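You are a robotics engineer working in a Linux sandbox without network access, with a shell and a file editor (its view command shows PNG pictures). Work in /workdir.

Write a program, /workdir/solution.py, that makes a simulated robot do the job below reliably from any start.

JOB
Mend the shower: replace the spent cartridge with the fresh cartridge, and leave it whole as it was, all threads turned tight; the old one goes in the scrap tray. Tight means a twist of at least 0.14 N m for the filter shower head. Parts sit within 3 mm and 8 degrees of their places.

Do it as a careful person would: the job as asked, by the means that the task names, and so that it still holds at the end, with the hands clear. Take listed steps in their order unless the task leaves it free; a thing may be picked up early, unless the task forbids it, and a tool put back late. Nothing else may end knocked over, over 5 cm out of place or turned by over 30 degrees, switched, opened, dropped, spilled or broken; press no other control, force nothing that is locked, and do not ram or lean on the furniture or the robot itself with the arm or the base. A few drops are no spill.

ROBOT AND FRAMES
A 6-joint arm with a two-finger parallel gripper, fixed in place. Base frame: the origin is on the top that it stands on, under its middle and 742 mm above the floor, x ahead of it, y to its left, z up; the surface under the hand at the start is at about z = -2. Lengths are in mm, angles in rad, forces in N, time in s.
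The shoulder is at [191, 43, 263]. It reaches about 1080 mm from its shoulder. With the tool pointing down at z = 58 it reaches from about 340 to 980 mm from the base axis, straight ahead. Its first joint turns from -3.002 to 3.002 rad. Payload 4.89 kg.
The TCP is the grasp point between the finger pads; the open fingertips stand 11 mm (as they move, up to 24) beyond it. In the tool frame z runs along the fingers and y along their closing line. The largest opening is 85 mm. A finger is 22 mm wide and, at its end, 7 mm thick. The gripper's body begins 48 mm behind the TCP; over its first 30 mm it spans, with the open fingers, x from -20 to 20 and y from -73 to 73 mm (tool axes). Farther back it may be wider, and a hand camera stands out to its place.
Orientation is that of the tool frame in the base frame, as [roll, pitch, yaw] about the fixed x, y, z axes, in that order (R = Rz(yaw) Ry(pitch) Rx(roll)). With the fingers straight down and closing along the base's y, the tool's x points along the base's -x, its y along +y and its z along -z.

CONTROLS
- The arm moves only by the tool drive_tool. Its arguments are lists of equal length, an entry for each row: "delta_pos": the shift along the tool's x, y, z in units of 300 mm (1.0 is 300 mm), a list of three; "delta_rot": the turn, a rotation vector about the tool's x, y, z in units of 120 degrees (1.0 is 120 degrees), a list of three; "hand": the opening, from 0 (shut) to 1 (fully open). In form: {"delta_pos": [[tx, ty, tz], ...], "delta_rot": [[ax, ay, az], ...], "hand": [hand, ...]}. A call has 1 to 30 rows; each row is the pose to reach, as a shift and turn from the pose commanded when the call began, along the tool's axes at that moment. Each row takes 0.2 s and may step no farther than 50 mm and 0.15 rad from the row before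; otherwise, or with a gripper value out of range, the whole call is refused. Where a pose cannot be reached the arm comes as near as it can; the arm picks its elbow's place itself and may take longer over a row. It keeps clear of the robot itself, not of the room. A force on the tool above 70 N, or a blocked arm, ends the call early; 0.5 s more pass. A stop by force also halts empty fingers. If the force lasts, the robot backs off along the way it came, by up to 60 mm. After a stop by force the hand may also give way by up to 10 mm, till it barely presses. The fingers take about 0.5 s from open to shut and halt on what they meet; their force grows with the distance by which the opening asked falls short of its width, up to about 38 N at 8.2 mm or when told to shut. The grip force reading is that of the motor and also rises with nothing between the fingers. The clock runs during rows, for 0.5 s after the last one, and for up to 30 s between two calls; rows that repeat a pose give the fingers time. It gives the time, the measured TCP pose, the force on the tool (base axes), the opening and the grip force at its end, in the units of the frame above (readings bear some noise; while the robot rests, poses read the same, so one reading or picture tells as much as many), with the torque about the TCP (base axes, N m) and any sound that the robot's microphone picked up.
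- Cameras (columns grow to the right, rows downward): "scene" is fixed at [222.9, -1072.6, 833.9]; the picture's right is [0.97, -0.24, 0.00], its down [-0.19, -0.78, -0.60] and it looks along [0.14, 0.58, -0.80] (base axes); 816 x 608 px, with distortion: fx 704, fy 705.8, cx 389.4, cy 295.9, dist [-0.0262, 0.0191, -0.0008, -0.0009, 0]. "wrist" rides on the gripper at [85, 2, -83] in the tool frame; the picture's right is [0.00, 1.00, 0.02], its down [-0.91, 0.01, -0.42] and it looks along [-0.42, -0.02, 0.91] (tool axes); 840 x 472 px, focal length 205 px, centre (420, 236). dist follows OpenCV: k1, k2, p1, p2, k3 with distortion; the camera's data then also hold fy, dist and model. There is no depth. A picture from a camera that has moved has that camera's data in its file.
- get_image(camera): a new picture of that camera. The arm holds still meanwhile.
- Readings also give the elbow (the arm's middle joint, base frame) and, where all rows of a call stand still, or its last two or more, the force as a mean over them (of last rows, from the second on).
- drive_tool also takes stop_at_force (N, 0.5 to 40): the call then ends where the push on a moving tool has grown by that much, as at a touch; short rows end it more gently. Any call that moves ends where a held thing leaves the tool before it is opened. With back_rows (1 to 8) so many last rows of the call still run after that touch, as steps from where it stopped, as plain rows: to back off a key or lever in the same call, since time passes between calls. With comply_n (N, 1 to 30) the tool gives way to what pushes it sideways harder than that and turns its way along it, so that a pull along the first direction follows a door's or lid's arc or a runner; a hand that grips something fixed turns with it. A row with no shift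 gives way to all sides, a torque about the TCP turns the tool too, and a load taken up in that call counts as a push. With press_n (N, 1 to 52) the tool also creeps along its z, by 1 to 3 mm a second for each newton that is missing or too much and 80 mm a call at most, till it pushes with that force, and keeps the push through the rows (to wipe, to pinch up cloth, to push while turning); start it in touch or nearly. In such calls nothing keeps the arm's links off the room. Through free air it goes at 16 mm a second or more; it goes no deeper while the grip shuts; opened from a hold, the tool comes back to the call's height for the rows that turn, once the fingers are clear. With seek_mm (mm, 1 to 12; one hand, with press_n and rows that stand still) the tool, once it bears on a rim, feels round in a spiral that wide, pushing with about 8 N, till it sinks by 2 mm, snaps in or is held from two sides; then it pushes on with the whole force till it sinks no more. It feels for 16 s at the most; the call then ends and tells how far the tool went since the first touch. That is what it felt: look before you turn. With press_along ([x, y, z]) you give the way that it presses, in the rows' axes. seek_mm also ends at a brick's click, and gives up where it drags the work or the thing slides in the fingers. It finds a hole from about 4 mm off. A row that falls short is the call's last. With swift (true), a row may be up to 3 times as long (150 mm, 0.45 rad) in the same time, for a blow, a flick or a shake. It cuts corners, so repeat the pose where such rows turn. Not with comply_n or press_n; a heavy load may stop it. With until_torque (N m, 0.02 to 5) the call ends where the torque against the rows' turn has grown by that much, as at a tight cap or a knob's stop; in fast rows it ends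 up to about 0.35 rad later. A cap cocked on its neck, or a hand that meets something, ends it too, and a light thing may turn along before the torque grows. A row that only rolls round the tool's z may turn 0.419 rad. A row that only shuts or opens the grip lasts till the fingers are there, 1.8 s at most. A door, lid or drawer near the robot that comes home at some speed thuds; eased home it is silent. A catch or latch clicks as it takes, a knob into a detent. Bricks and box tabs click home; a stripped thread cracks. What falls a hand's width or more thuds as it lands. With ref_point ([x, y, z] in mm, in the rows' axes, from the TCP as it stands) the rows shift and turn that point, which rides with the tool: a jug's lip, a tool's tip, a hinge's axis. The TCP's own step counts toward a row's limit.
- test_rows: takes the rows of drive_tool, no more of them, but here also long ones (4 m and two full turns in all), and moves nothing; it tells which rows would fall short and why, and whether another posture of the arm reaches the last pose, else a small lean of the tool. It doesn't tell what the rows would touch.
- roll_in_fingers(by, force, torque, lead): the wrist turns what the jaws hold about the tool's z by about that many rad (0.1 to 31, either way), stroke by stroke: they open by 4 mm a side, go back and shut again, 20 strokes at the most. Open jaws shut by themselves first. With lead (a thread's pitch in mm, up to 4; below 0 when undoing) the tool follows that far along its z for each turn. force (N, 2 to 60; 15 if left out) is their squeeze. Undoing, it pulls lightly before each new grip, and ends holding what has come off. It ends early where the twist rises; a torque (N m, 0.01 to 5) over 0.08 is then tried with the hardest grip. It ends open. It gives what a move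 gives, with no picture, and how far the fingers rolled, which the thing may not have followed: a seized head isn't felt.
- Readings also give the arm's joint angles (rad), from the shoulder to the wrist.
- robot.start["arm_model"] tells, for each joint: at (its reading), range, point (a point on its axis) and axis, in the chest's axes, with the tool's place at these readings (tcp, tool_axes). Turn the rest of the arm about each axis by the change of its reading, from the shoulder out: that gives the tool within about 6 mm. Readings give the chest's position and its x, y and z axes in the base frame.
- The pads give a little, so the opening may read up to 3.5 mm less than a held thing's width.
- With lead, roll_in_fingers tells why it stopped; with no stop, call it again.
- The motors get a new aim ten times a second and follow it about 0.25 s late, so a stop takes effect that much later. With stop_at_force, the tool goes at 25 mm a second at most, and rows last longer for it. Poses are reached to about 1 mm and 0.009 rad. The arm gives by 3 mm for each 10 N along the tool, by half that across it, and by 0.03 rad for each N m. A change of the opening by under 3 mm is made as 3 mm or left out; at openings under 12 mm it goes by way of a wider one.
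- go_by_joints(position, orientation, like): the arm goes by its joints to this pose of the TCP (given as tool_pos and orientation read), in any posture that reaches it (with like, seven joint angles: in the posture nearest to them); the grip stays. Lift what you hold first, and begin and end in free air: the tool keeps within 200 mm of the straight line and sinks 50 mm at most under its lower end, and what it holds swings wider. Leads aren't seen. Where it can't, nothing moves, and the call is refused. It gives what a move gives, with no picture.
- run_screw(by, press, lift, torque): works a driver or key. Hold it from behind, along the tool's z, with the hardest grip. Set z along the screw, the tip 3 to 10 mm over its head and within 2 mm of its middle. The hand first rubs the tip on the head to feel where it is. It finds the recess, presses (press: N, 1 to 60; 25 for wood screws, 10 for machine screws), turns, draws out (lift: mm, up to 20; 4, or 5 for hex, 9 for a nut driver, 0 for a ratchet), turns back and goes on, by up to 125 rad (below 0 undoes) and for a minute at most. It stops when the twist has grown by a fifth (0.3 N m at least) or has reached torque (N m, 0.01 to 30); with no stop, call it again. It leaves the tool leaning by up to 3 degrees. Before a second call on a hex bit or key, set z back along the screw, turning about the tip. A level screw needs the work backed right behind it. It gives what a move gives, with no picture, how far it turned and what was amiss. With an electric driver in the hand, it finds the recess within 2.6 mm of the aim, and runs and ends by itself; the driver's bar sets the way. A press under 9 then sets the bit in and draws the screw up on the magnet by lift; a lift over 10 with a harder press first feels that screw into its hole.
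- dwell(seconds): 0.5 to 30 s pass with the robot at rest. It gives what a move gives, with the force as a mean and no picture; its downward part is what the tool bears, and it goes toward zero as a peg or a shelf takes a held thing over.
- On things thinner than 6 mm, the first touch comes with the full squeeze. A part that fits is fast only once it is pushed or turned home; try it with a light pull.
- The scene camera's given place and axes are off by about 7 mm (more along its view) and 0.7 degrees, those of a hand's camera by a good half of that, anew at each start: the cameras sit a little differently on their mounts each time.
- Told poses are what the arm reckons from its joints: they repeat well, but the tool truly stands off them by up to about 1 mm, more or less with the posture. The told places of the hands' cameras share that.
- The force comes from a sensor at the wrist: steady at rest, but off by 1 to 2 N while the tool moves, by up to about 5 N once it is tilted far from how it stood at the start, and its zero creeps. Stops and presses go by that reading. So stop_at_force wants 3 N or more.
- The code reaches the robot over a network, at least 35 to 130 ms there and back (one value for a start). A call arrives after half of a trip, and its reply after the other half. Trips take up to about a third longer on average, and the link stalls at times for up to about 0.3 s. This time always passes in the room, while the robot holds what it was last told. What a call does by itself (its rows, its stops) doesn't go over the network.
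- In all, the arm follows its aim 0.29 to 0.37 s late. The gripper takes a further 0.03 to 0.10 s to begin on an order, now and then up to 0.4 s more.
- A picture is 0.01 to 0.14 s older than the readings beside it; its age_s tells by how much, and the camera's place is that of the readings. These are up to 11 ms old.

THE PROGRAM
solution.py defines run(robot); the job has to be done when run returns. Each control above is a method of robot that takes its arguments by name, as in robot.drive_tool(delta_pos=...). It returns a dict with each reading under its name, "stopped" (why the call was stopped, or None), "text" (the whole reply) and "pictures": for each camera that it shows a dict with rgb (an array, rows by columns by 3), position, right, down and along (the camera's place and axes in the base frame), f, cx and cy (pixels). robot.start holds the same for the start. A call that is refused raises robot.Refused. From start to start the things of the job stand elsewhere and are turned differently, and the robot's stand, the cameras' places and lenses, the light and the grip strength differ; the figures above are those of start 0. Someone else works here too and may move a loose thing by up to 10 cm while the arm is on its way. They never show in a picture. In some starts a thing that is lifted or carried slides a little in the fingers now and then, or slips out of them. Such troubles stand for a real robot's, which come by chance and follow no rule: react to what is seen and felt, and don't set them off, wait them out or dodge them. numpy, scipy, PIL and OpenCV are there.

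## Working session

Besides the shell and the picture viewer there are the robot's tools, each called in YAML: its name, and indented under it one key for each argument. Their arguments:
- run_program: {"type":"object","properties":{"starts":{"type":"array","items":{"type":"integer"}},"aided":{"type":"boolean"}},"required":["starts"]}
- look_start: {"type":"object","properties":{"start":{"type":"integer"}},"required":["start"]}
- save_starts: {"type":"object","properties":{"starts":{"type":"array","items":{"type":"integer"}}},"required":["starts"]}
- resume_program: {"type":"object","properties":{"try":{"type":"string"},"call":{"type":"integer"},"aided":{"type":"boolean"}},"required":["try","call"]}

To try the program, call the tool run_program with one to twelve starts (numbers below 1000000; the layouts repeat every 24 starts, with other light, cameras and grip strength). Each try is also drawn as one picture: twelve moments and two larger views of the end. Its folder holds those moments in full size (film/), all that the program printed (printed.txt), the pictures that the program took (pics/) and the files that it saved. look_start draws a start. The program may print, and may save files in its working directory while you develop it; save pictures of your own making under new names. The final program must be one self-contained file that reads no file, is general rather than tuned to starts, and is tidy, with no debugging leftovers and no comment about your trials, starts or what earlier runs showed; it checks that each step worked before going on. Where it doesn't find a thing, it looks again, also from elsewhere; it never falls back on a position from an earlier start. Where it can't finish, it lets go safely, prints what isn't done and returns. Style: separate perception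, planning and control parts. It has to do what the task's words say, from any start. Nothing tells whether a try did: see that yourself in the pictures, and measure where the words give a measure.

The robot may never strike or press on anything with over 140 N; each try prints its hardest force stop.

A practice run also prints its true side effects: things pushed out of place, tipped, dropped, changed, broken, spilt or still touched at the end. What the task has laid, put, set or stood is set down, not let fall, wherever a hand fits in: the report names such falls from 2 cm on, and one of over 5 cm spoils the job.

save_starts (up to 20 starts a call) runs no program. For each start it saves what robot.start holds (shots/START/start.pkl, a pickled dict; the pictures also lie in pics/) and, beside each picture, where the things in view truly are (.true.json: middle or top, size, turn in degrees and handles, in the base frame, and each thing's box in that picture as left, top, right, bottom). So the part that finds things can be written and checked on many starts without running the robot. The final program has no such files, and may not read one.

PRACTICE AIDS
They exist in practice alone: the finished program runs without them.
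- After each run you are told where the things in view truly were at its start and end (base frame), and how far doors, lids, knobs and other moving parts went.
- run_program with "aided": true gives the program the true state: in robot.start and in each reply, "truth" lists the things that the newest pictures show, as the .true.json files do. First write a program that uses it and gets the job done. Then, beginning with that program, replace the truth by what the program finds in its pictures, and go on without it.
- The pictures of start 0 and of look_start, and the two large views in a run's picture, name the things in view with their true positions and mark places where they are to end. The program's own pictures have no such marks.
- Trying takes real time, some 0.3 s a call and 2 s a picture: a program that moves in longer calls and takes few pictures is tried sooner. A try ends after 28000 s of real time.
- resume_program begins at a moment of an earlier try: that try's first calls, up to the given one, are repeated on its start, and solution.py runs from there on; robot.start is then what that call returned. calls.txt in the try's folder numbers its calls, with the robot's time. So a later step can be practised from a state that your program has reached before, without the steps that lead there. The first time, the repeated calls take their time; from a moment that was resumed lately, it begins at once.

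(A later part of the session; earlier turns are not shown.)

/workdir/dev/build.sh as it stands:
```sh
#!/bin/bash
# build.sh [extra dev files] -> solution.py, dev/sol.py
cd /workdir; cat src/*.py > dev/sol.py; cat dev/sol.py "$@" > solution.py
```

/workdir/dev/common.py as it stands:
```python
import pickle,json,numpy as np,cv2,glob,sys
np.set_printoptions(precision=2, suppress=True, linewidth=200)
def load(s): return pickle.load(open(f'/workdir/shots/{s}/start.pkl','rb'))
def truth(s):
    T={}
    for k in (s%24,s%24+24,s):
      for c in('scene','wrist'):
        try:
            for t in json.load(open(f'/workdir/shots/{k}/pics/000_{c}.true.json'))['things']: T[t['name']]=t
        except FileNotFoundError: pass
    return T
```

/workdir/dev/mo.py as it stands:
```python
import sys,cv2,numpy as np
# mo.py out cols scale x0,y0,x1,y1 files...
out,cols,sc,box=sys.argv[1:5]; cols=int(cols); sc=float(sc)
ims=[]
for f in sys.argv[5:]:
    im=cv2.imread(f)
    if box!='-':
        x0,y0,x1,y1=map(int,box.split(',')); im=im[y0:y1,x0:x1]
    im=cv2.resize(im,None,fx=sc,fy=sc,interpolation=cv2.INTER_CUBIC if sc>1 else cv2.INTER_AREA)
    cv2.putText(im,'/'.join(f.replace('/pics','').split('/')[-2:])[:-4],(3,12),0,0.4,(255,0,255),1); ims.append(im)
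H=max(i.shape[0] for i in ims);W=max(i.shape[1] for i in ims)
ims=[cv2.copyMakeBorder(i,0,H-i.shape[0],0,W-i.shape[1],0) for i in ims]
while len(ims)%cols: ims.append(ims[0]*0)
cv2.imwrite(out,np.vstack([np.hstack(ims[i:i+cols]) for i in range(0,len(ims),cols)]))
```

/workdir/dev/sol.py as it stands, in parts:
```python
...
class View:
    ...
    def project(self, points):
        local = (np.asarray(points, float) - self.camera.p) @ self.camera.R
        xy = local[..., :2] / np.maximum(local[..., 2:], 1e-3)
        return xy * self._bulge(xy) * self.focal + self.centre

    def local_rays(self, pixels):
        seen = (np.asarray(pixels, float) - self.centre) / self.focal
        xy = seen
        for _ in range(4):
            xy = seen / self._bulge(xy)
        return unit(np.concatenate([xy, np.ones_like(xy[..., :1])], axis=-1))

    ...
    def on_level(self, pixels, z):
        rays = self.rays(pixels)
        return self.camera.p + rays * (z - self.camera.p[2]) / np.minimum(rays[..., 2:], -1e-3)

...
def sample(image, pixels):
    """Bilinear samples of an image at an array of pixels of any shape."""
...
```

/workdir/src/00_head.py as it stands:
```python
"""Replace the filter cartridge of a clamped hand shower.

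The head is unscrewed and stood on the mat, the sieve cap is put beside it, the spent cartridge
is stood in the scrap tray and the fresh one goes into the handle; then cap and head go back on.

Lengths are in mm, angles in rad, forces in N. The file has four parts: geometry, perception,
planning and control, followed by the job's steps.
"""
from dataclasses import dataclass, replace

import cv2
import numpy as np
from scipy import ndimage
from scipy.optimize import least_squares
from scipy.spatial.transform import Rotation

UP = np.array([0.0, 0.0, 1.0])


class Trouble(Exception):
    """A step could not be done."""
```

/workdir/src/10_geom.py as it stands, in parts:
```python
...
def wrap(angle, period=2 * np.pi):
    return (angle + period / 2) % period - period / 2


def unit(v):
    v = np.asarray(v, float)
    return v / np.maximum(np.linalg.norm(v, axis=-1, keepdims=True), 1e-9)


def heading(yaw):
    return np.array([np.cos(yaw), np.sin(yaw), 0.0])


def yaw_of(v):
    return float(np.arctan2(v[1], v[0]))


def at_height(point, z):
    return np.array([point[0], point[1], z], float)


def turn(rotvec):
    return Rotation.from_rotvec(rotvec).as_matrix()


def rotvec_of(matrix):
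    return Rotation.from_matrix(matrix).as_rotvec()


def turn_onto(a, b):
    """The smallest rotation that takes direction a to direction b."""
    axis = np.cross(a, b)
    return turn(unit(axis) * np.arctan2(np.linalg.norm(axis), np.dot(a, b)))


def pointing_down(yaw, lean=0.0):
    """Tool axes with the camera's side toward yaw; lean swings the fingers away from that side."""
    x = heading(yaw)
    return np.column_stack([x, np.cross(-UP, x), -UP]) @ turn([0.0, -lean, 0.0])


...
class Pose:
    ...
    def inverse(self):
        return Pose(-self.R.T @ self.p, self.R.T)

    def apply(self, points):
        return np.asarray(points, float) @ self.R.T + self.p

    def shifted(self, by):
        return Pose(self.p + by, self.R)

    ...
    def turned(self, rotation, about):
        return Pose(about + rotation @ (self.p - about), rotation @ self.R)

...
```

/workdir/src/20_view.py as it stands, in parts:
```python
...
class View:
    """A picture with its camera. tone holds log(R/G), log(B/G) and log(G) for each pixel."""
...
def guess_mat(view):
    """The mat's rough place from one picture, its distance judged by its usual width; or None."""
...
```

```bash
cd /workdir; cat > src/50_kin.py <<'E'
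# ======================================================================================
# Planning
# ======================================================================================

class Kinematics:
    """The arm's model, to tell ahead which poses it reaches and how the wrist stands there."""

    def __init__(self, start):
        model = start["arm_model"]
        chest = Pose(np.array(start["chest position"], float), np.array(start["chest axes"], float).T)
        self.used = [i for i, axis in enumerate(model["axis"]) if np.linalg.norm(axis) > 0.5]
        self.zero = np.array(model["at"])[self.used]
        self.limits = np.array(model["range"])[self.used]
        self.points = chest.apply(np.array(model["point"])[self.used])
        self.axes = unit(np.array(model["axis"])[self.used] @ chest.R.T)
        self.tool = chest @ Pose(np.array(model["tcp"], float), turn(rotvec_of(np.array(model["tool_axes"]).T)))
        self.base = at_height(self.points[0], 0.0)

    def _forward(self, joints):
        motion, lines = Pose(np.zeros(3), np.eye(3)), []
        for point, axis, rotation in zip(self.points, self.axes, turn(self.axes * (joints - self.zero)[:, None])):
            lines.append((motion.apply(point), motion.R @ axis))
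            motion = motion @ Pose(point - rotation @ point, rotation)
        pose = motion @ self.tool
        points, axes = np.array(lines).transpose(1, 0, 2)
        return pose, np.hstack([np.cross(axes, pose.p - points), 300 * axes]).T

    def solve(self, pose):
        """Joint angles for a pose in the posture that the arm started in, or None."""
        joints = self.zero.copy()
        joints[0] += wrap(yaw_of(pose.p - self.base) - yaw_of(self.tool.p - self.base))
        joints[-1] += wrap(self._forward(joints)[0].yaw - pose.yaw)
        for _ in range(25):
            now, jacobian = self._forward(joints)
            error = np.r_[pose.p - now.p, 300 * rotvec_of(pose.R @ now.R.T)]
            if np.abs(error).max() < 0.2:
                joints[-1] = wrap(joints[-1])
                room = np.minimum(joints - self.limits[:, 0], self.limits[:, 1] - joints)
                return joints if np.all(room > JOINT_MARGINS) else None
            step = np.linalg.solve(jacobian.T @ jacobian + 25 * np.eye(6), jacobian.T @ error)
            joints = joints + step * min(1.0, 0.4 / np.abs(step).max())
        return None

    def reaches(self, *poses):
        return all(self.solve(pose) is not None for pose in poses)

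    def outward(self, point):
        return unit(at_height(point - self.base, 0.0))

    def within_reach(self, pose):
        """The pose, drawn toward the base as far as it takes to reach it."""
        for distance in range(0, 400, 10):
            nearer = pose.shifted(-distance * self.outward(pose.p))
            if self.reaches(nearer):
                return nearer
        raise Trouble("a place is out of the arm's reach")

    def easy_yaw(self, point):
        """The tool's yaw at which the last joint is in the middle of its range."""
        yaw = yaw_of(-self.outward(point))
        return yaw + self.solve(self.within_reach(Pose(np.asarray(point, float), pointing_down(yaw))))[-1]


E
cat > src/70_arm.py <<'E'
# ======================================================================================
# Control
# ======================================================================================

class Arm:
    """Moves in the base frame, on top of the robot's rows in the tool frame."""

    def __init__(self, robot):
        self.robot = robot
        self.kinematics = Kinematics(robot.start)
        self.asked_opening = FULL_OPENING
        self._note(robot.start)

    def _note(self, reply):
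        self.reply = reply
        self.pose = Pose(np.array(reply["tool_pos"], float),
                         Rotation.from_euler("xyz", reply["orientation"]).as_matrix())
        self.joints = np.array(reply["joint angles"])[self.kinematics.used]
        self.force = np.array(reply.get("mean force", reply["wrist_force"]), float)
        self.twist = float(reply["wrist_torque"][2])
        self.opening = float(reply["opening"])
        self.stopped = reply["stopped"]

    def picture(self, camera="wrist"):
        reply = self.robot.get_image(camera=camera)
        self._note(reply)
        return View(reply["pictures"][camera], self.pose)

    def _rows(self, shifts, turns, **options):
        self._note(self.robot.drive_tool(
            delta_pos=(np.asarray(shifts, float) / 300).tolist(),
            delta_rot=(np.asarray(turns, float) / np.radians(120)).tolist(),
            hand=[self.asked_opening / FULL_OPENING] * len(shifts), **options))

    def rest(self, rows=2):
        self._rows(np.zeros((rows, 3)), np.zeros((rows, 3)))

    def set_opening(self, opening, rows=3):
        self.asked_opening = float(np.clip(opening, 0, FULL_OPENING))
        self.rest(rows)

    def roll(self, angle, advance=0.0, step=0.4, **options):
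        """Turn about the tool's z while going along it by advance."""
        share = np.linspace(0, 1, int(abs(angle) / step) + 2)[1:, None]
        self._rows(share * advance * UP, share * angle * UP, **options)

    def _way_to(self, goal):
        """The swing of the tool's z, and the roll about it that keeps the wrist in its range."""
        swing = turn_onto(self.pose.axis, goal.axis)
        roll = rotvec_of((swing @ self.pose.R).T @ goal.R)[2]
        joints = self.kinematics.solve(goal)
        if joints is not None:
            change = joints - self.joints
            roll += 2 * np.pi * np.round((change[-1] - change[0] - roll) / (2 * np.pi))
        return self.pose.R.T @ rotvec_of(swing), roll

    def _line(self, goal, step, rest, **options):
        """One straight move; tells whether it was stopped on the way."""
        for _ in range(12):
            shift = self.pose.R.T @ (goal.p - self.pose.p)
            swing, roll = self._way_to(goal)
            count = int(max(np.linalg.norm(shift) / step, np.hypot(np.linalg.norm(swing), roll) / 0.14)) + 1
            share = np.minimum(np.arange(1, min(count + rest, 22 + rest) + 1) / count, 1)[:, None]
            self._rows(share * shift, rotvec_of(turn(share * swing) @ turn(share * roll * UP)), **options)
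            if self.stopped or share[-1] == 1:
                break
        return bool(self.stopped)

    def move(self, goal, step=40.0, rest=0):
        """A move through free air."""
        if self._line(goal, step, rest):
            raise Trouble(f"a move was cut short ({self.stopped})")

    def settle(self, goal, step=20.0):
        """A move through free air, corrected till the tool stands exactly there."""
        for _ in range(4):
            self.move(goal, step, rest=2)
            error = self.pose.inverse() @ goal
            if np.linalg.norm(error.p) < 0.25 and np.linalg.norm(rotvec_of(error.R)) < 0.004:
                break

    def feel(self, goal, force=4.0, step=3.0):
        """A slow move that ends at a touch; tells whether there was one."""
        return self._line(goal, step, 0, stop_at_force=force)


E
cat > src/05_const.py <<'E'
MAT_WIDTH = 316
FULL_OPENING = 85.0
JOINT_MARGINS = np.array([0.1, 0.1, 0.15, 0.1, 0.1, 0.1])


E
cat > dev/rec.py <<'E'


import pickle as _pk
_REC=[]
_pic=Arm.picture
def _picture(self,camera='wrist',tag=None):
    reply = self.robot.get_image(camera=camera)
    if 'tool_pos' in reply: self._note(reply)
    import inspect
    tag=tag or '/'.join(f.function for f in inspect.stack()[1:7][::-1] if f.function[0]!='<')
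    _REC.append(dict(pic=reply['pictures'][camera],p=self.pose.p,R=self.pose.R,cam=camera,tag=tag,opening=self.opening,truth=reply.get('truth'),t=reply.get('time_s')))
    return View(reply["pictures"][camera], self.pose)
Arm.picture=_picture
_run=run
def run(robot):
    try: _run(robot)
    finally: _pk.dump(_REC,open('rec.pkl','wb'))
E
cat > dev/e1.py <<'E'
def run(robot):
    a=Arm(robot); K=a.kinematics
    T={t['name']:t for t in robot.start['truth']}
    mat=guess_mat(View(robot.start['pictures']['scene'])) or guess_mat(View(robot.start['pictures']['wrist']))
    p=at_height(mat.centre,max(a.pose.p[2]-20,mat.centre[2]+320)); y=K.easy_yaw(p)
    a.move(K.within_reach(Pose(p,pointing_down(y))),rest=2)
    print(a.reply['tool_pos']); mat=guess_mat(a.picture(tag='first')) or mat; print(a.reply['tool_pos'],mat)
    p=mat.centre+320*UP; y=K.easy_yaw(p)
    a.move(K.within_reach(Pose(p,pointing_down(y))))
    for r in (-2.4,1.6,1.6,1.6):
        a.roll(r); a.rest(); a.picture(tag='roll')
    a.roll(-2.4)
    for sgn in (1,-1):
        u=sgn*heading(mat.yaw)
        a.move(K.within_reach(Pose(p+170*u,pointing_down(y))),rest=2); a.picture(tag='end')
        a.move(K.within_reach(Pose(p+60*u,turn_onto(UP,unit(UP+0.45*u))@pointing_down(y))),rest=2); a.picture(tag='tilt')
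    for r in _REC: T.update({t['name']:t for t in r['truth']})
    h=T['filter shower head']; c=at_height(h['centre'],h['foot_top_z'][1]+30); y=K.easy_yaw(c)
    a.move(K.within_reach(Pose(c+30*UP,pointing_down(y))))
    g=Pose(c,pointing_down(y))
    for i in range(4):
        a.move(g,20,rest=2); e=a.pose.inverse()@g; print(np.round(e.p,1),np.round(rotvec_of(e.R)*1000),end=' ')
    print()
    for r in (-2.4,1.6,1.6,1.6):
        a.roll(r); a.rest(); a.picture(tag='head')
    a.roll(-2.4)
    for r in _REC: T.update({t['name']:t for t in r['truth']})
    h=T['fresh cartridge']; f=at_height(h['centre'],h['foot_top_z'][1]+40); y=yaw_of(f-c)
    a.move(K.within_reach(Pose(at_height(f,c[2]),pointing_down(y))),rest=2); a.picture(tag='over')
    for dy in (-0.8,0,0.8):
        g=Pose(f,pointing_down(y+dy))
        try: g=K.within_reach(g)
        except Trouble: continue
        if abs(a._way_to(g)[1])>2: continue
        a.move(g,rest=2); a.picture(tag='fresh')
E
dev/build.sh dev/e1.py dev/rec.py
```

```text
(no output)
```

run_program:
  starts: [0,2,3,11,15,20]
  aided: true

```text
start 0: the program ran to its end; ended at 58 s after 50 calls; force stops 0; side effects: none; picture: runs/011_start0/film.png
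truly, at the start (base frame, mm): clamped shower handle middle [453.0, -541.0, 60.0], turned -90.0 degrees; fresh cartridge middle [377.0, -238.0, 49.0], turned 118.0 degrees; filter shower head middle [453.0, -541.0, 165.0], turned 108.0 degrees; scrap tray top [406.0, -730.0, 10.0], turned -121.0 degrees; shower kit board middle [383.0, -488.0, 16.0], turned -81.0 degrees; shower filter leaflet middle [665.0, -455.0, 131.0], turned -79.0 degrees
truly, at the end (base frame, mm): clamped shower handle middle [453.0, -541.0, 60.0], turned -90.0 degrees; fresh cartridge middle [377.0, -238.0, 49.0], turned 118.0 degrees; filter shower head middle [453.0, -541.0, 165.0], turned 108.0 degrees; scrap tray top [406.0, -730.0, 10.0], turned -121.0 degrees; shower kit board middle [383.0, -488.0, 16.0], turned -81.0 degrees; blue pyjama top middle [263.0, 52.0, 32.0], its own corners (two of the hem, then the upper outer ends) [[313.0, -37.0, 1.0], [299.0, 54.0, 0.0], [321.0, 133.0, 2.0], [176.0, 1.0, -1.0]], the middle of its top edge [206.0, 138.0, 9.0], 23% lying open; shower filter leaflet middle [665.0, -455.0, 131.0], turned -79.0 degrees
[380.8, -461.9, 331.0]
[380.8, -461.9, 331.0] Rectangle(centre=array([ 389.72543335, -526.05725098,  -11.65664427]), length=761.2142333984375, width=316.00006103515625, yaw=np.float64(1.7256901200754333))
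[ 0.8 -0.2 -0.2] [ 1. -2.  3.] [ 0.3  0.6 -0.3] [ 1. -2.  3.] [-0.7  0.1 -0.2] [-1. 10. -5.] [ 0.  -0.5 -0.1] [-2. -5.  3.]

start 2: the program ran to its end; ended at 58 s after 50 calls; force stops 0; side effects: none; picture: runs/011_start2/film.png
truly, at the start (base frame, mm): clamped shower handle middle [935.0, 80.0, -47.0], turned 75.0 degrees; fresh cartridge middle [940.0, -183.0, -58.0], turned 49.0 degrees; filter shower head middle [935.0, 80.0, 62.0], turned -64.0 degrees; scrap tray top [932.0, 320.0, -99.0], turned 139.0 degrees
truly, at the end (base frame, mm): clamped shower handle middle [935.0, 80.0, -47.0], turned 75.0 degrees; fresh cartridge middle [940.0, -183.0, -58.0], turned 49.0 degrees; filter shower head middle [935.0, 80.0, 62.0], turned -64.0 degrees; scrap tray top [932.0, 320.0, -99.0], turned 139.0 degrees; shower kit board middle [928.0, 64.0, -92.0], turned 99.0 degrees; blue pyjama top middle [1024.0, -500.0, -77.0], its own corners (two of the hem, then the upper outer ends) [[979.0, -409.0, -108.0], [988.0, -500.0, -109.0], [962.0, -578.0, -107.0], [1113.0, -452.0, -110.0]], the middle of its top edge [1077.0, -588.0, -100.0], 23% lying open; shower filter leaflet middle [653.0, 26.0, 22.0], turned 98.0 degrees
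[948.4, 64.6, 223.3]
[948.4, 64.6, 223.3] Rectangle(centre=array([ 923.69177246,   59.38540649, -101.93178741]), length=850.3281860351562, width=315.99993896484375, yaw=np.float64(1.7192891791059142))
[0.3 0.3 0.4] [-6. -2. -3.] [-0.4 -0.1  0.2] [4. 3. 6.] [-0.5 -0.2 -0.6] [ 4.  4. -3.] [0.3 0.5 0.4] [-5. -2. -3.]

start 3: the program ran to its end; ended at 55 s after 50 calls; force stops 0; side effects: none; picture: runs/011_start3/film.png
truly, at the start (base frame, mm): clamped shower handle middle [203.0, -469.0, 56.0], turned -92.0 degrees; fresh cartridge middle [341.0, -284.0, 45.0], turned -90.0 degrees; filter shower head middle [203.0, -469.0, 164.0], turned 177.0 degrees; scrap tray top [233.0, -746.0, 5.0], turned -19.0 degrees
truly, at the end (base frame, mm): clamped shower handle middle [203.0, -469.0, 56.0], turned -92.0 degrees; fresh cartridge middle [341.0, -284.0, 45.0], turned -90.0 degrees; filter shower head middle [203.0, -469.0, 164.0], turned 177.0 degrees; scrap tray top [233.0, -746.0, 5.0], turned -19.0 degrees; shower kit board middle [285.0, -514.0, 12.0], turned -90.0 degrees; shower filter leaflet middle [576.0, -510.0, 126.0], turned -92.0 degrees; blue pyjama top middle [280.0, 44.0, 27.0], its own corners (two of the hem, then the upper outer ends) [[312.0, -52.0, -4.0], [315.0, 40.0, -5.0], [352.0, 112.0, -3.0], [185.0, 11.0, -6.0]], the middle of its top edge [240.0, 139.0, 4.0], 23% lying open
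[-196.8, -748.6, 374.6]
[-196.8, -748.6, 374.6] Rectangle(centre=array([ 284.36578369, -699.70916748,   -8.0355865 ]), length=482.9158630371094, width=315.9999694824219, yaw=np.float64(1.57493139881426))
[ 0.7 -0.6  0.6] [-0. -7.  0.] [ 0.2  0.4 -0.3] [ 4.  3. -9.] [-0.9  0.2  0.7] [-4.  0.  0.] [ 0.6 -0.7 -0.4] [-4.  0.  0.]

start 11: the program ran to its end; ended at 59 s after 48 calls; force stops 0; side effects: none; picture: runs/011_start11/film.png
truly, at the start (base frame, mm): clamped shower handle middle [891.0, -186.0, -51.0], turned 104.0 degrees; fresh cartridge middle [912.0, -406.0, -61.0], turned -157.0 degrees; filter shower head middle [891.0, -186.0, 53.0], turned 98.0 degrees; scrap tray top [971.0, 72.0, -100.0], turned 159.0 degrees; brown hand towel middle [327.0, -72.0, 1.0], its own corners [[472.0, 174.0, 2.0], [155.0, 151.0, 2.0], [186.0, -309.0, 2.0], [503.0, -287.0, 2.0]], 100% lying open; shower filter leaflet middle [674.0, -110.0, 21.0], turned 94.0 degrees
truly, at the end (base frame, mm): clamped shower handle middle [891.0, -186.0, -51.0], turned 104.0 degrees; fresh cartridge middle [912.0, -406.0, -61.0], turned -157.0 degrees; filter shower head middle [891.0, -186.0, 53.0], turned 98.0 degrees; scrap tray top [971.0, 72.0, -100.0], turned 159.0 degrees; shower kit board middle [955.0, -145.0, -94.0], turned 93.0 degrees; blue pyjama top middle [989.0, -665.0, -77.0], its own corners (two of the hem, then the upper outer ends) [[954.0, -570.0, -108.0], [954.0, -662.0, -110.0], [919.0, -736.0, -107.0], [1083.0, -628.0, -110.0]], the middle of its top edge [1032.0, -759.0, -101.0], 23% lying open; shower filter leaflet middle [674.0, -110.0, 21.0], turned 94.0 degrees
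[908.4, -164.6, 304.2]
[908.4, -164.6, 304.2] Rectangle(centre=array([ 965.16558838, -142.08078003, -131.13664496]), length=846.0198364257812, width=316.0000305175781, yaw=np.float64(1.6256051640693792))
[-0.  -0.6 -0.8] [-2. -0. -5.] [-0.2  0.6  0.4] [-2.  0.  4.] [ 0.1 -0.1 -0.2] [-2.  2. -5.] [ 0.1 -0.1 -0.2] [-2.  2.  3.]

start 15: the program ran to its end; ended at 60 s after 50 calls; force stops 0; side effects: none; picture: runs/011_start15/film.png
truly, at the start (base frame, mm): clamped shower handle middle [342.0, -354.0, 59.0], turned -147.0 degrees; fresh cartridge middle [358.0, -233.0, 47.0], turned -150.0 degrees; filter shower head middle [342.0, -354.0, 170.0], turned 161.0 degrees; scrap tray top [423.0, -706.0, 6.0], turned -129.0 degrees; shower filter leaflet middle [670.0, -409.0, 127.0], turned -80.0 degrees; shower kit board middle [376.0, -466.0, 13.0], turned -78.0 degrees
truly, at the end (base frame, mm): clamped shower handle middle [342.0, -354.0, 59.0], turned -147.0 degrees; fresh cartridge middle [358.0, -233.0, 47.0], turned -150.0 degrees; filter shower head middle [342.0, -354.0, 170.0], turned 161.0 degrees; scrap tray top [423.0, -706.0, 6.0], turned -129.0 degrees; shower kit board middle [376.0, -466.0, 13.0], turned -78.0 degrees; shower filter leaflet middle [670.0, -409.0, 127.0], turned -80.0 degrees
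[249.5, -434.4, 438.1]
[249.5, -434.4, 438.1] Rectangle(centre=array([ 388.33276367, -527.30236816,   12.30997658]), length=699.1763305664062, width=316.0000305175781, yaw=np.float64(1.7941084262447637))
[ 0.5 -0.9  0.3] [ 2.  0. -2.] [-0.1  0.4 -0.5] [ 2.  0. -2.] [-0.2  0.5  0.3] [-7.  3. -2.] [-0.4 -0.6  0.4] [ 2.  0. -2.]

start 20: the program ran to its end; ended at 59 s after 50 calls; force stops 0; side effects: none; picture: runs/011_start20/film.png
truly, at the start (base frame, mm): clamped shower handle middle [329.0, -371.0, 61.0], turned -65.0 degrees; fresh cartridge middle [355.0, -140.0, 50.0], turned 176.0 degrees; filter shower head middle [329.0, -371.0, 164.0], turned 8.0 degrees; scrap tray top [411.0, -697.0, 11.0], turned -5.0 degrees
truly, at the end (base frame, mm): clamped shower handle middle [329.0, -371.0, 61.0], turned -65.0 degrees; fresh cartridge middle [355.0, -140.0, 50.0], turned 176.0 degrees; filter shower head middle [329.0, -371.0, 164.0], turned 8.0 degrees; scrap tray top [411.0, -697.0, 11.0], turned -5.0 degrees; blue pyjama top middle [267.0, 96.0, 33.0], its own corners (two of the hem, then the upper outer ends) [[317.0, 8.0, 3.0], [302.0, 99.0, 1.0], [324.0, 178.0, 3.0], [180.0, 44.0, 0.0]], the middle of its top edge [208.0, 181.0, 10.0], 23% lying open; shower kit board middle [399.0, -457.0, 17.0], turned -77.0 degrees; shower filter leaflet middle [677.0, -381.0, 132.0], turned -77.0 degrees
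[382.3, -454.9, 366.5]
[382.3, -454.9, 366.5] Rectangle(centre=array([ 414.37786865, -521.56774902,  -19.07080181]), length=730.8555908203125, width=315.99993896484375, yaw=np.float64(1.8045271119033173))
[ 0.2 -0.5 -0.3] [ 4. -5. -2.] [ 0.1 -0.5 -0.2] [-4.  2. -2.] [-0.6  0.1  0.7] [-4.  2. -2.] [ 0.7  0.1 -0.2] [ 4. -5.  7.]
```

```bash
cd /workdir; ls runs/01[1-9]*/*.pkl; df -h /workdir | tail -1; free -g | head -2
```

```text
runs/011_start0/rec.pkl
runs/011_start11/rec.pkl
runs/011_start15/rec.pkl
runs/011_start2/rec.pkl
runs/011_start20/rec.pkl
runs/011_start3/rec.pkl
/dev/vda        252G  1.9G   80G   3% /
               total        used        free      shared  buff/cache   available
Mem:               3           0           3           0           0           3
```

```bash
cd /workdir; head -5 runs/011_start3/calls.txt; head -3 runs/011_start0/calls.txt; python3 -c "
import sys; sys.path.insert(0,'dev')
from common import *
d=load(3); print(d['joint angles'],d['tool_pos'])
for r in pickle.load(open('runs/011_start3/rec.pkl','rb'))[:3]: print(r['tag'],r['p'],r['t'],r['pic']['position'])
"; python3 dev/mo.py dev/a.png 3 0.62 - $(ls runs/011_start15/pics/*wrist.png | sed -n '3,4p;7,8p;11,18p')
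```

```text
1 1.4 s drive_tool
2 1.5 s get_image
3 2.9 s drive_tool
4 4.2 s drive_tool
5 5.2 s drive_tool
1 3.2 s drive_tool
2 3.2 s get_image
3 4.6 s drive_tool
[-2.073, 0.759, 0.0, 0.695, 1.454, 1.571, -2.072] [-199.1, -750.1, 374.8]
first [-196.8 -748.6  374.6] None [-280.  -744.5  453.1]
roll [-195.5 -749.3  374.7] None [-243.7 -817.1  452.8]
roll [-195.4 -749.3  374.3] None [-261.5 -699.   452.5]
```

View /workdir/dev/a.png

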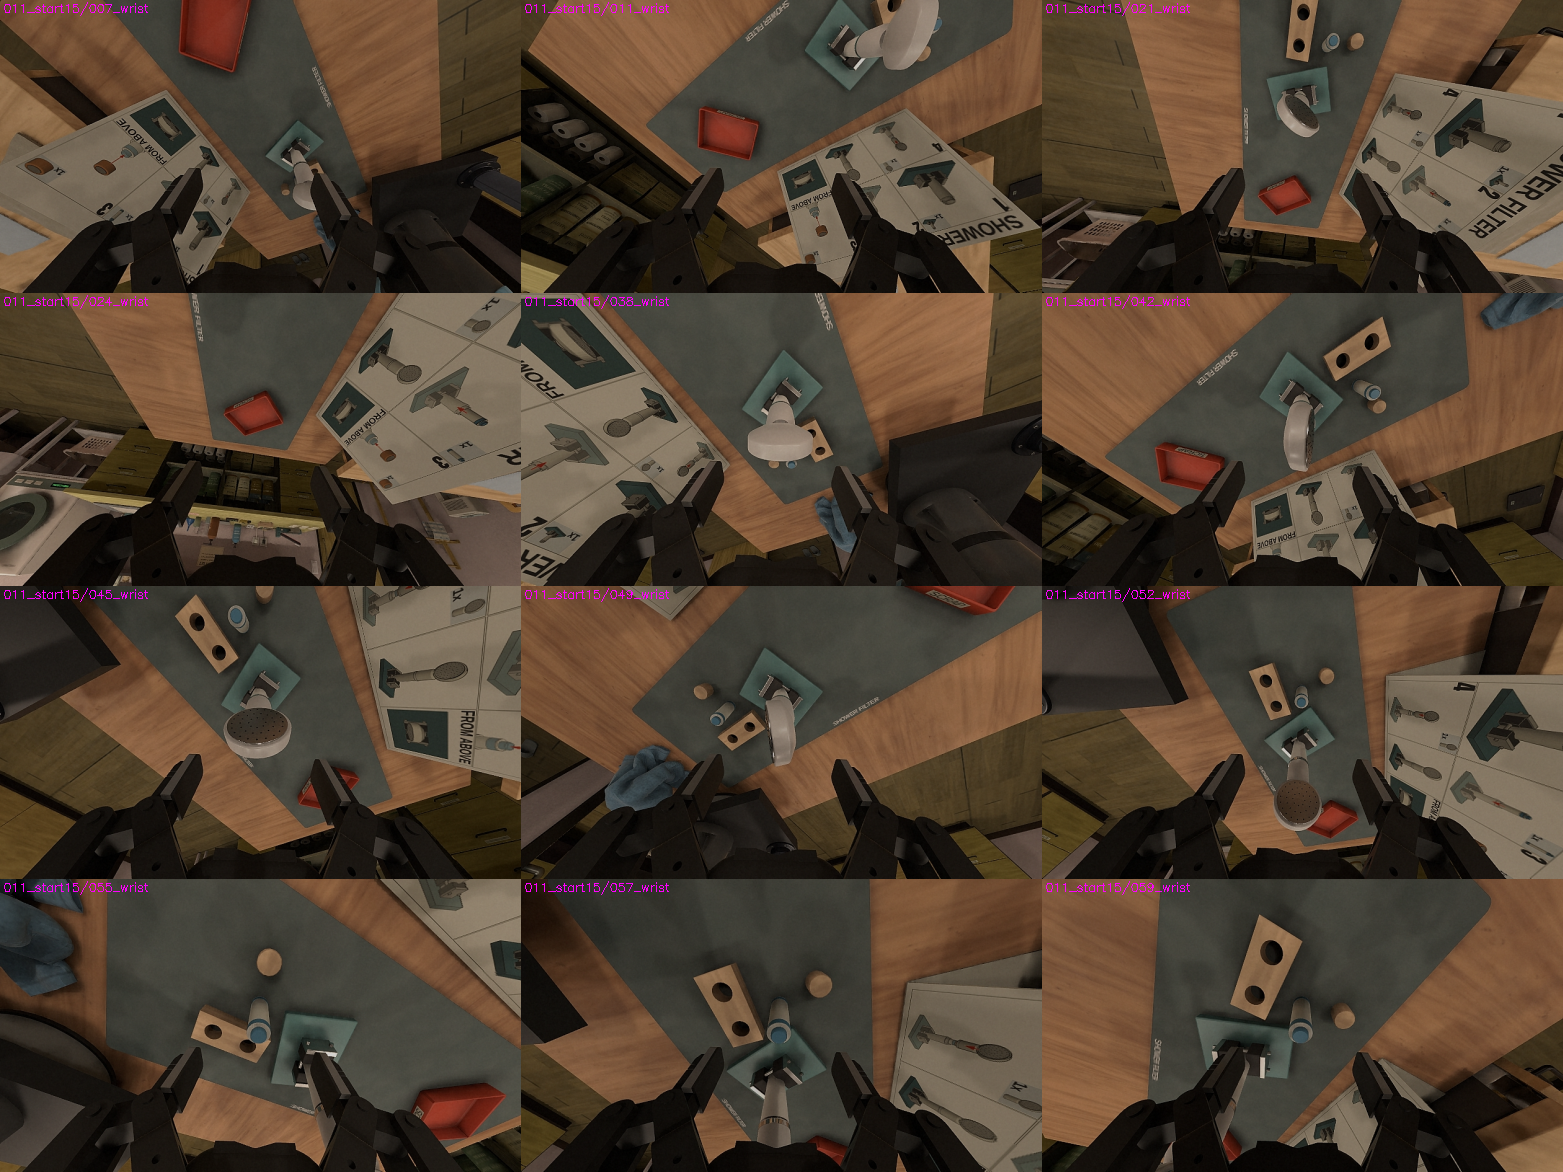

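```bash
cd /workdir; cp dev/e1.py dev/e_survey.py; cat > dev/e1.py <<'E'
def run(robot):
    a=Arm(robot); K=a.kinematics
    mat=guess_mat(View(robot.start['pictures']['scene']))
    p=at_height(mat.centre,max(a.pose.p[2]-20,mat.centre[2]+320)); y=K.easy_yaw(p)
    a.move(K.within_reach(Pose(p,pointing_down(y))),rest=2); print(a.reply['text'][:420], list(a.reply)); print(list(robot.get_image(camera='wrist')))
    a.move(a.pose.turned(turn(0.3*UP),K.base),rest=2); print(a.reply['text'][:100])
    a.move(K.within_reach(Pose(p,pointing_down(y))),rest=2)
    p0=a.pose
    for i in range(1,9):
        a._rows([[0.25,0,0]]*2,[[0,0,0]]*2); e=p0.inverse()@a.pose; print(np.round(e.p-[0.25*i,0,0],1),np.round(rotvec_of(e.R)*1000),end='')
    print(); p0=a.pose
    for i in range(1,13):
        a._rows([[0,0,2.5]]*2,[[0,0,0]]*2); e=p0.inverse()@a.pose; print(np.round(e.p-[0,0,2.5*i],1),np.round(rotvec_of(e.R)*1000),end='')
E
dev/build.sh dev/e1.py
```

```text
(no output)
```

run_program:
  starts: [3]
  aided: true

```text
start 3: the program ran to its end; ended at 30 s after 24 calls; force stops 0; side effects: none; picture: runs/012_start3/film.png
truly, at the start (base frame, mm): clamped shower handle middle [203.0, -469.0, 56.0], turned -92.0 degrees; fresh cartridge middle [341.0, -284.0, 45.0], turned -90.0 degrees; filter shower head middle [203.0, -469.0, 164.0], turned 177.0 degrees; scrap tray top [233.0, -746.0, 5.0], turned -19.0 degrees
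truly, at the end (base frame, mm): clamped shower handle middle [203.0, -469.0, 56.0], turned -92.0 degrees; fresh cartridge middle [341.0, -284.0, 45.0], turned -90.0 degrees; filter shower head middle [203.0, -469.0, 164.0], turned 177.0 degrees; scrap tray top [233.0, -746.0, 5.0], turned -19.0 degrees; shower kit board middle [285.0, -514.0, 12.0], turned -90.0 degrees; shower filter leaflet middle [576.0, -510.0, 126.0], turned -92.0 degrees; scrap tray middle [233.0, -746.0, 16.0], turned -19.0 degrees
time_s: 1.4
tool_pos: [-196.8, -748.6, 374.6]
orientation: [3.142, 0.0, 3.133]
wrist_force: [0.8, 0.0, 0.7]
wrist_torque: [-0.01, 0.11, -0.01]
opening: 85.2
gripper_force: 0.1
joint angles: [-2.072, 0.752, 0.0, 0.707, 1.461, 1.571, -2.063]
elbow: [-73.0, -258.1, 572.9]
out of reach, approached as far as the arm can: row 1 (row 1: the arm would meet the robot's body; short by 36.0 mm and 0.087 rad)
joints allow a turn ['stopped', 'text', 'time_s', 'tool_pos', 'orientation', 'wrist_force', 'wrist_torque', 'opening', 'gripper_force', 'joint angles', 'elbow', 'out of reach, approached as far as the arm can', "joints allow a turn about the tool's z of", 'chest position', 'chest axes', 'truth', 'pictures']
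['stopped', 'text', 'taken', 'truth', 'pictures']
time_s: 3.9
tool_pos: [36.6, -790.9, 374.6]
orientation: [3.142, 0.0, -2.852]
wrist_force: [-0.3, -0
[-0.4 -0.1  0.1] [-2. -0. -0.][-0.7 -0.1  0. ] [-2. -0. -0.][-0.9 -0.1  0. ] [-2. -0. -0.][-1.2 -0.1  0. ] [-2. -0. -0.][-0.6  0.5 -0.1] [0. 0. 0.][-1.   0.5 -0.1] [-2. -0. -0.][-1.2  0.5 -0.1] [-2. -0. -0.][-1.5  0.5 -0.1] [-2. -0. -0.]
[-0.2  0.1 -0.4] [0. 0. 0.][-0.1 -0.1  0.3] [0. 0. 0.][-0.1  0.1 -0.2] [0. 0. 0.][-0.1 -0.   0.5] [0. 0. 0.][-0.1  0.  -0.1] [0. 0. 0.][ 0.  -0.1  0.7] [0. 0. 0.][-0.2  0.1  0.3] [0. 0. 0.][-0.1 -0.1 -0.3] [0. 0. 0.][-0.1 -0.3  0.5] [0. 0. 0.][-0.2 -0.1  0. ] [0. 0. 0.][-0.1  0.2  0.5] [0. 0. 0.][0.1 0.3 0.1] [0. 0. 0.]
```

```bash
cd /workdir; cat > dev/e1.py <<'E'
def run(robot):
    a=Arm(robot); K=a.kinematics
    a.move(Pose(np.array([300,-520,330.]),pointing_down(3.14)))
    a.move(Pose(np.array([300,-520,40.]),pointing_down(3.14)),rest=3); a.picture()
    for d in [[0.3,0,0]]*10+[[-0.3,0,0]]*10+[[0,0.3,0]]*6:
        a._rows([d]*2,[[0,0,0]]*2); a.picture()
E
dev/build.sh dev/e1.py dev/rec.py
```

```text
(no output)
```

run_program:
  starts: [24]
  aided: true

```text
start 24: the program ran to its end; ended at 39 s after 55 calls; force stops 0; side effects: none; picture: runs/013_start24/film.png
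truly, at the start (base frame, mm): clamped shower handle middle [453.0, -541.0, 60.0], turned -90.0 degrees; fresh cartridge middle [377.0, -238.0, 49.0], turned 118.0 degrees; filter shower head middle [453.0, -541.0, 165.0], turned 108.0 degrees; scrap tray top [406.0, -730.0, 10.0], turned -121.0 degrees; shower kit board middle [383.0, -488.0, 16.0], turned -81.0 degrees; shower filter leaflet middle [665.0, -455.0, 131.0], turned -79.0 degrees
truly, at the end (base frame, mm): clamped shower handle middle [453.0, -541.0, 60.0], turned -90.0 degrees; fresh cartridge middle [377.0, -238.0, 49.0], turned 118.0 degrees; filter shower head middle [453.0, -541.0, 165.0], turned 108.0 degrees; scrap tray top [406.0, -730.0, 10.0], turned -121.0 degrees; shower kit board middle [383.0, -488.0, 16.0], turned -81.0 degrees; scrap tray middle [406.0, -730.0, 21.0], turned -121.0 degrees; shower filter leaflet middle [665.0, -455.0, 131.0], turned -79.0 degrees
```

```bash
cd /workdir/dev; cat > t.py <<'E'
from common import *
from sol import *
R=pickle.load(open(glob.glob('../runs/013*/rec.pkl')[0],'rb'))
V=[View(r['pic']) for r in R]; g=[cv2.cvtColor(v.rgb,cv2.COLOR_RGB2GRAY) for v in V]
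m=np.zeros_like(g[0]); m[30:250,200:640]=1
p0=cv2.goodFeaturesToTrack(g[0],60,0.05,5,mask=m)
X0=V[0].on_level(p0[:,0],6)
for v,gi in zip(V,g):
    p,_,_=cv2.calcOpticalFlowPyrLK(g[0],gi,p0,None)
    print('seen',-np.median(V[0].on_level(p[:,0],6)-X0,0)[:2],'residual with told pose',np.median(v.on_level(p[:,0],6)-X0,0)[:2])
E
python3 t.py
```

```text
seen [-0. -0.] residual with told pose [0. 0.]
seen [0.01 0.02] residual with told pose [-0. -0.]
seen [0.03 0.02] residual with told pose [-0.01 -0.09]
seen [-0.81  0.55] residual with told pose [-0.33 -0.07]
seen [-0.79  0.56] residual with told pose [-0.35 -0.08]
seen [-0.78  0.55] residual with told pose [-0.39 -0.09]
seen [-1.33 -0.29] residual with told pose [-0.21 -0.07]
seen [-2.16  0.25] residual with told pose [-0.28  0.07]
seen [-2.15  0.25] residual with told pose [-0.29  0.08]
seen [-2.15  0.24] residual with told pose [-0.29  0.08]
seen [-2.15  0.24] residual with told pose [-0.3   0.08]
seen [-2.15  0.25] residual with told pose [-0.29  0.08]
seen [-2.16  0.25] residual with told pose [-0.28  0.07]
seen [-2.15  0.25] residual with told pose [-0.29  0.07]
seen [-2.15  0.24] residual with told pose [-0.29  0.07]
seen [-1.28 -0.3 ] residual with told pose [-0.38  0.03]
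seen [-1.3  -0.31] residual with told pose [-0.36  0.03]
seen [-0.72  0.52] residual with told pose [-0.16  0.29]
seen [-0.75  0.52] residual with told pose [-0.23  0.29]
seen [ 0.13 -0.05] residual with told pose [-0.23  0.07]
seen [ 0.11 -0.06] residual with told pose [-0.18  0.07]
seen [ 0.1  -0.06] residual with told pose [-0.17  0.08]
seen [0.7  0.78] residual with told pose [-0.19 -0.06]
seen [-0.16  1.28] residual with told pose [-0.47 -0.02]
seen [-0.14  1.29] residual with told pose [-0.39 -0.02]
seen [-0.13  1.29] residual with told pose [-0.39 -0.03]
seen [0.23 1.94] residual with told pose [-0.03  0.03]
```

```bash
cd /workdir
cat > src/25_calib.py <<'E'
def match_features(views):
    """Points seen in several pictures, as arrays of track number, view number and pixel."""
    sift = cv2.SIFT_create(nfeatures=1500, contrastThreshold=0.015, enable_precise_upscale=True)
    pixels, descriptors = [], []
    for view in views:
        grey = cv2.cvtColor(view.rgb, cv2.COLOR_RGB2GRAY)
        grey = cv2.convertScaleAbs(grey, alpha=230 / np.percentile(grey, 98))
        keys, described = sift.detectAndCompute(grey, None)
        pixels.append(np.array([key.pt for key in keys]))
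        descriptors.append(unit(np.sqrt(described)).astype(np.float32))
    first = np.cumsum([0] + [len(p) for p in pixels])
    rays = [view.rays(p).astype(np.float32) for view, p in zip(views, pixels)]
    links = []
    for i, j in combinations(range(len(views)), 2):
        baseline = views[j].camera.p - views[i].camera.p
        span = np.linalg.norm(baseline)
        if span < 40:
            continue
        off_plane = np.abs(unit(np.cross(rays[i], baseline)).astype(np.float32) @ rays[j].T)
        likeness = np.where(off_plane < 0.025 + 12 / span, descriptors[i] @ descriptors[j].T, 0)
        own, partner = np.arange(len(likeness)), likeness.argmax(axis=1)
        second, best = np.partition(likeness, -2, axis=1)[:, -2:].T
        good = (likeness.argmax(axis=0)[partner] == own) & (best > 0.9) & (1 - best < 0.6 * (1 - second))
        links.append(np.column_stack([first[i] + own[good], first[j] + partner[good]]))
    links = np.vstack(links)
    graph = coo_matrix((np.ones(len(links)), links.T), shape=(first[-1],) * 2)
    tracks = connected_components(graph, directed=False)[1]
    return tracks, np.repeat(np.arange(len(views)), np.diff(first)), np.vstack(pixels)


def calibrate(views):
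    """The correction to the wrist camera's told pose that makes the pictures agree.

    Also returns the places of the points that were matched between them.
    """
    tracks, owners, pixels = match_features(views)
    told_p = np.array([view.told.p for view in views])[owners]
    told_R = np.array([view.told.R for view in views])[owners]
    local = views[0].local_rays(pixels)

    def intersect(x, keep):
        track = np.unique(tracks[keep], return_inverse=True)[1]
        eyes = told_p[keep] + told_R[keep] @ x[:3]
        rays = np.einsum("nij,nj->ni", told_R[keep], local[keep] @ turn(x[3:] / 300).T)
        across = np.eye(3) - rays[:, :, None] * rays[:, None, :]
        normal, target = np.zeros((track.max() + 1, 3, 3)), np.zeros((track.max() + 1, 3, 1))
        np.add.at(normal, track, across)
        np.add.at(target, track, across @ eyes[:, :, None])
        points = np.linalg.solve(normal + 1e-9 * np.eye(3), target)[..., 0]
        return points, (unit(points[track] - eyes) - rays) * views[0].focal[0]

    x, keep = np.zeros(6), np.ones(len(tracks), bool)
    for tolerance in (8.0, 2.0, 1.0, 0.7):
        keep &= np.bincount(tracks, keep)[tracks] >= 3
        if keep.sum() >= 100:
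            keep[keep] = np.linalg.norm(intersect(x, keep)[1], axis=1) < tolerance
            keep &= np.bincount(tracks, keep)[tracks] >= 3
        if keep.sum() < 100:
            raise Trouble("too few points are seen to calibrate the wrist camera")
        x = least_squares(lambda x: np.r_[intersect(x, keep)[1].ravel(), 0.1 * x], x,
                          loss="soft_l1", f_scale=0.3, max_nfev=12).x
    return Pose(x[:3], turn(x[3:] / 300)), intersect(x, keep)[0]


E
sed -i 's/^from dataclasses import dataclass, replace/from dataclasses import dataclass, replace\nfrom itertools import combinations/; s/^from scipy.spatial.transform/from scipy.sparse import coo_matrix\nfrom scipy.sparse.csgraph import connected_components\nfrom scipy.spatial.transform/' src/00_head.py
dev/build.sh; cat >> dev/common.py <<'E'
def rec(run):
    from sol import View,Pose
    R=pickle.load(open(glob.glob(f'/workdir/runs/{run}/rec.pkl')[0],'rb')); V=[]
    for r in R:
        v=View(r['pic'],Pose(r['p'],r['R'])); v.tag=r['tag']; v.truth={t['name']:t for t in r['truth'] or []}; v.opening=r['opening']; V.append(v)
    return V
E
cat > dev/t.py <<'E'
from common import *
from sol import *
import time
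ims=[]
for s in (0,2,11,15,20):
    V=rec(f'011_start{s}'); t0=time.time()
    for sub in (V[1:9],V[1:13],V[1:]):
        c,P=calibrate(sub); m=V[0].tool.inverse()@V[0].told
        h,e=np.histogram(P[:,2]-truth(s)['fresh cartridge']['foot_top_z'][0],np.arange(-15,8,2))
        print(s,(m@c).p-m.p,np.degrees(rotvec_of(c.R)),len(P),round(time.time()-t0,1),h)
    # fingers re-projected on the tool plane x=11
    yy,zz=np.meshgrid(np.arange(-62,-30,.125),np.arange(20,-20,-.125))
    mx=np.mean([v.rgb for v in V],0).astype(np.float32); v=V[3]; v.camera=m@c
    im=np.vstack([sample(mx,v.project(np.dstack([yy*0+11,sg*yy,zz]))) for sg in(1,-1)]); im=np.clip(im*200/np.percentile(im,95),0,255).astype(np.uint8)[...,::-1].copy()
    for k in (0,320): cv2.drawMarker(im,(156,72+k),(0,0,255),0,40)
    ims.append(im)
cv2.imwrite('a.png',np.hstack(ims))
E
cd dev; python3 t.py
```

```text
0 [-2.45  0.63 -3.01] [-0.17  0.26 -0.46] 196 2.8 [ 2  0  7 20  9  3  4  7  4  2  1]
0 [-2.67  0.74 -3.01] [-0.15  0.23 -0.44] 347 7.8 [ 2  3 12 25 17  9 10 12  3  2  1]
0 [-2.65  0.77 -3.23] [-0.14  0.23 -0.43] 406 16.1 [ 2  5  9 50 21  9  7 12  3  2  0]
2 [-1.16 -1.34  0.04] [-0.16  0.59  0.09] 126 2.7 [ 0  1  2 10  5 10  4  3  7  3  0]
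2 [-1.07 -1.24  0.2 ] [-0.18  0.57  0.09] 276 7.9 [ 1  4  6 12 15 10 10  9 10  6  4]
2 [-1.11 -1.19  0.2 ] [-0.17  0.57  0.08] 316 16.3 [ 1  5 11 15 11 11  6  7 13  5  3]
11 [ 2.11 -0.13 -5.02] [ 0.21 -0.37  0.01] 145 3.0 [ 0  1  5 10 12  8  3  6  7  1  0]
11 [ 2.3  -0.05 -4.98] [ 0.18 -0.37 -0.02] 317 9.1 [ 2  3  8 18 18 10 11  9 10  4  2]
11 [ 2.27  0.   -4.85] [ 0.19 -0.39 -0.  ] 344 17.2 [ 2  3  6 33 35  6 10 11 10  4  0]
15 [-6.28 -0.16  2.53] [-0.04  0.02  0.5 ] 142 3.0 [ 2  3  7 10  4  6  5  8  4  0  3]
15 [-6.23  0.08  2.76] [-0.04 -0.01  0.49] 186 8.6 [ 3  6 13 18  8  6  5  6  4  0  2]
15 [-6.38  0.07  2.38] [-0.01 -0.01  0.48] 216 16.7 [ 0  7 22 23  7  6  6  4  5  0  1]
20 [ -0.76   3.07 -11.79] [ 0.39 -0.16 -0.24] 256 2.9 [ 2  5  6 12 10  4  8 10  5  1  3]
20 [ -0.89   3.2  -11.44] [ 0.39 -0.19 -0.18] 319 9.0 [ 3  4  3 24 12  8 10 19  9  3  3]
20 [ -1.06   3.2  -11.32] [ 0.42 -0.21 -0.13] 341 18.1 [ 4  6  4 32 13 10  6 18  7  4  4]
```

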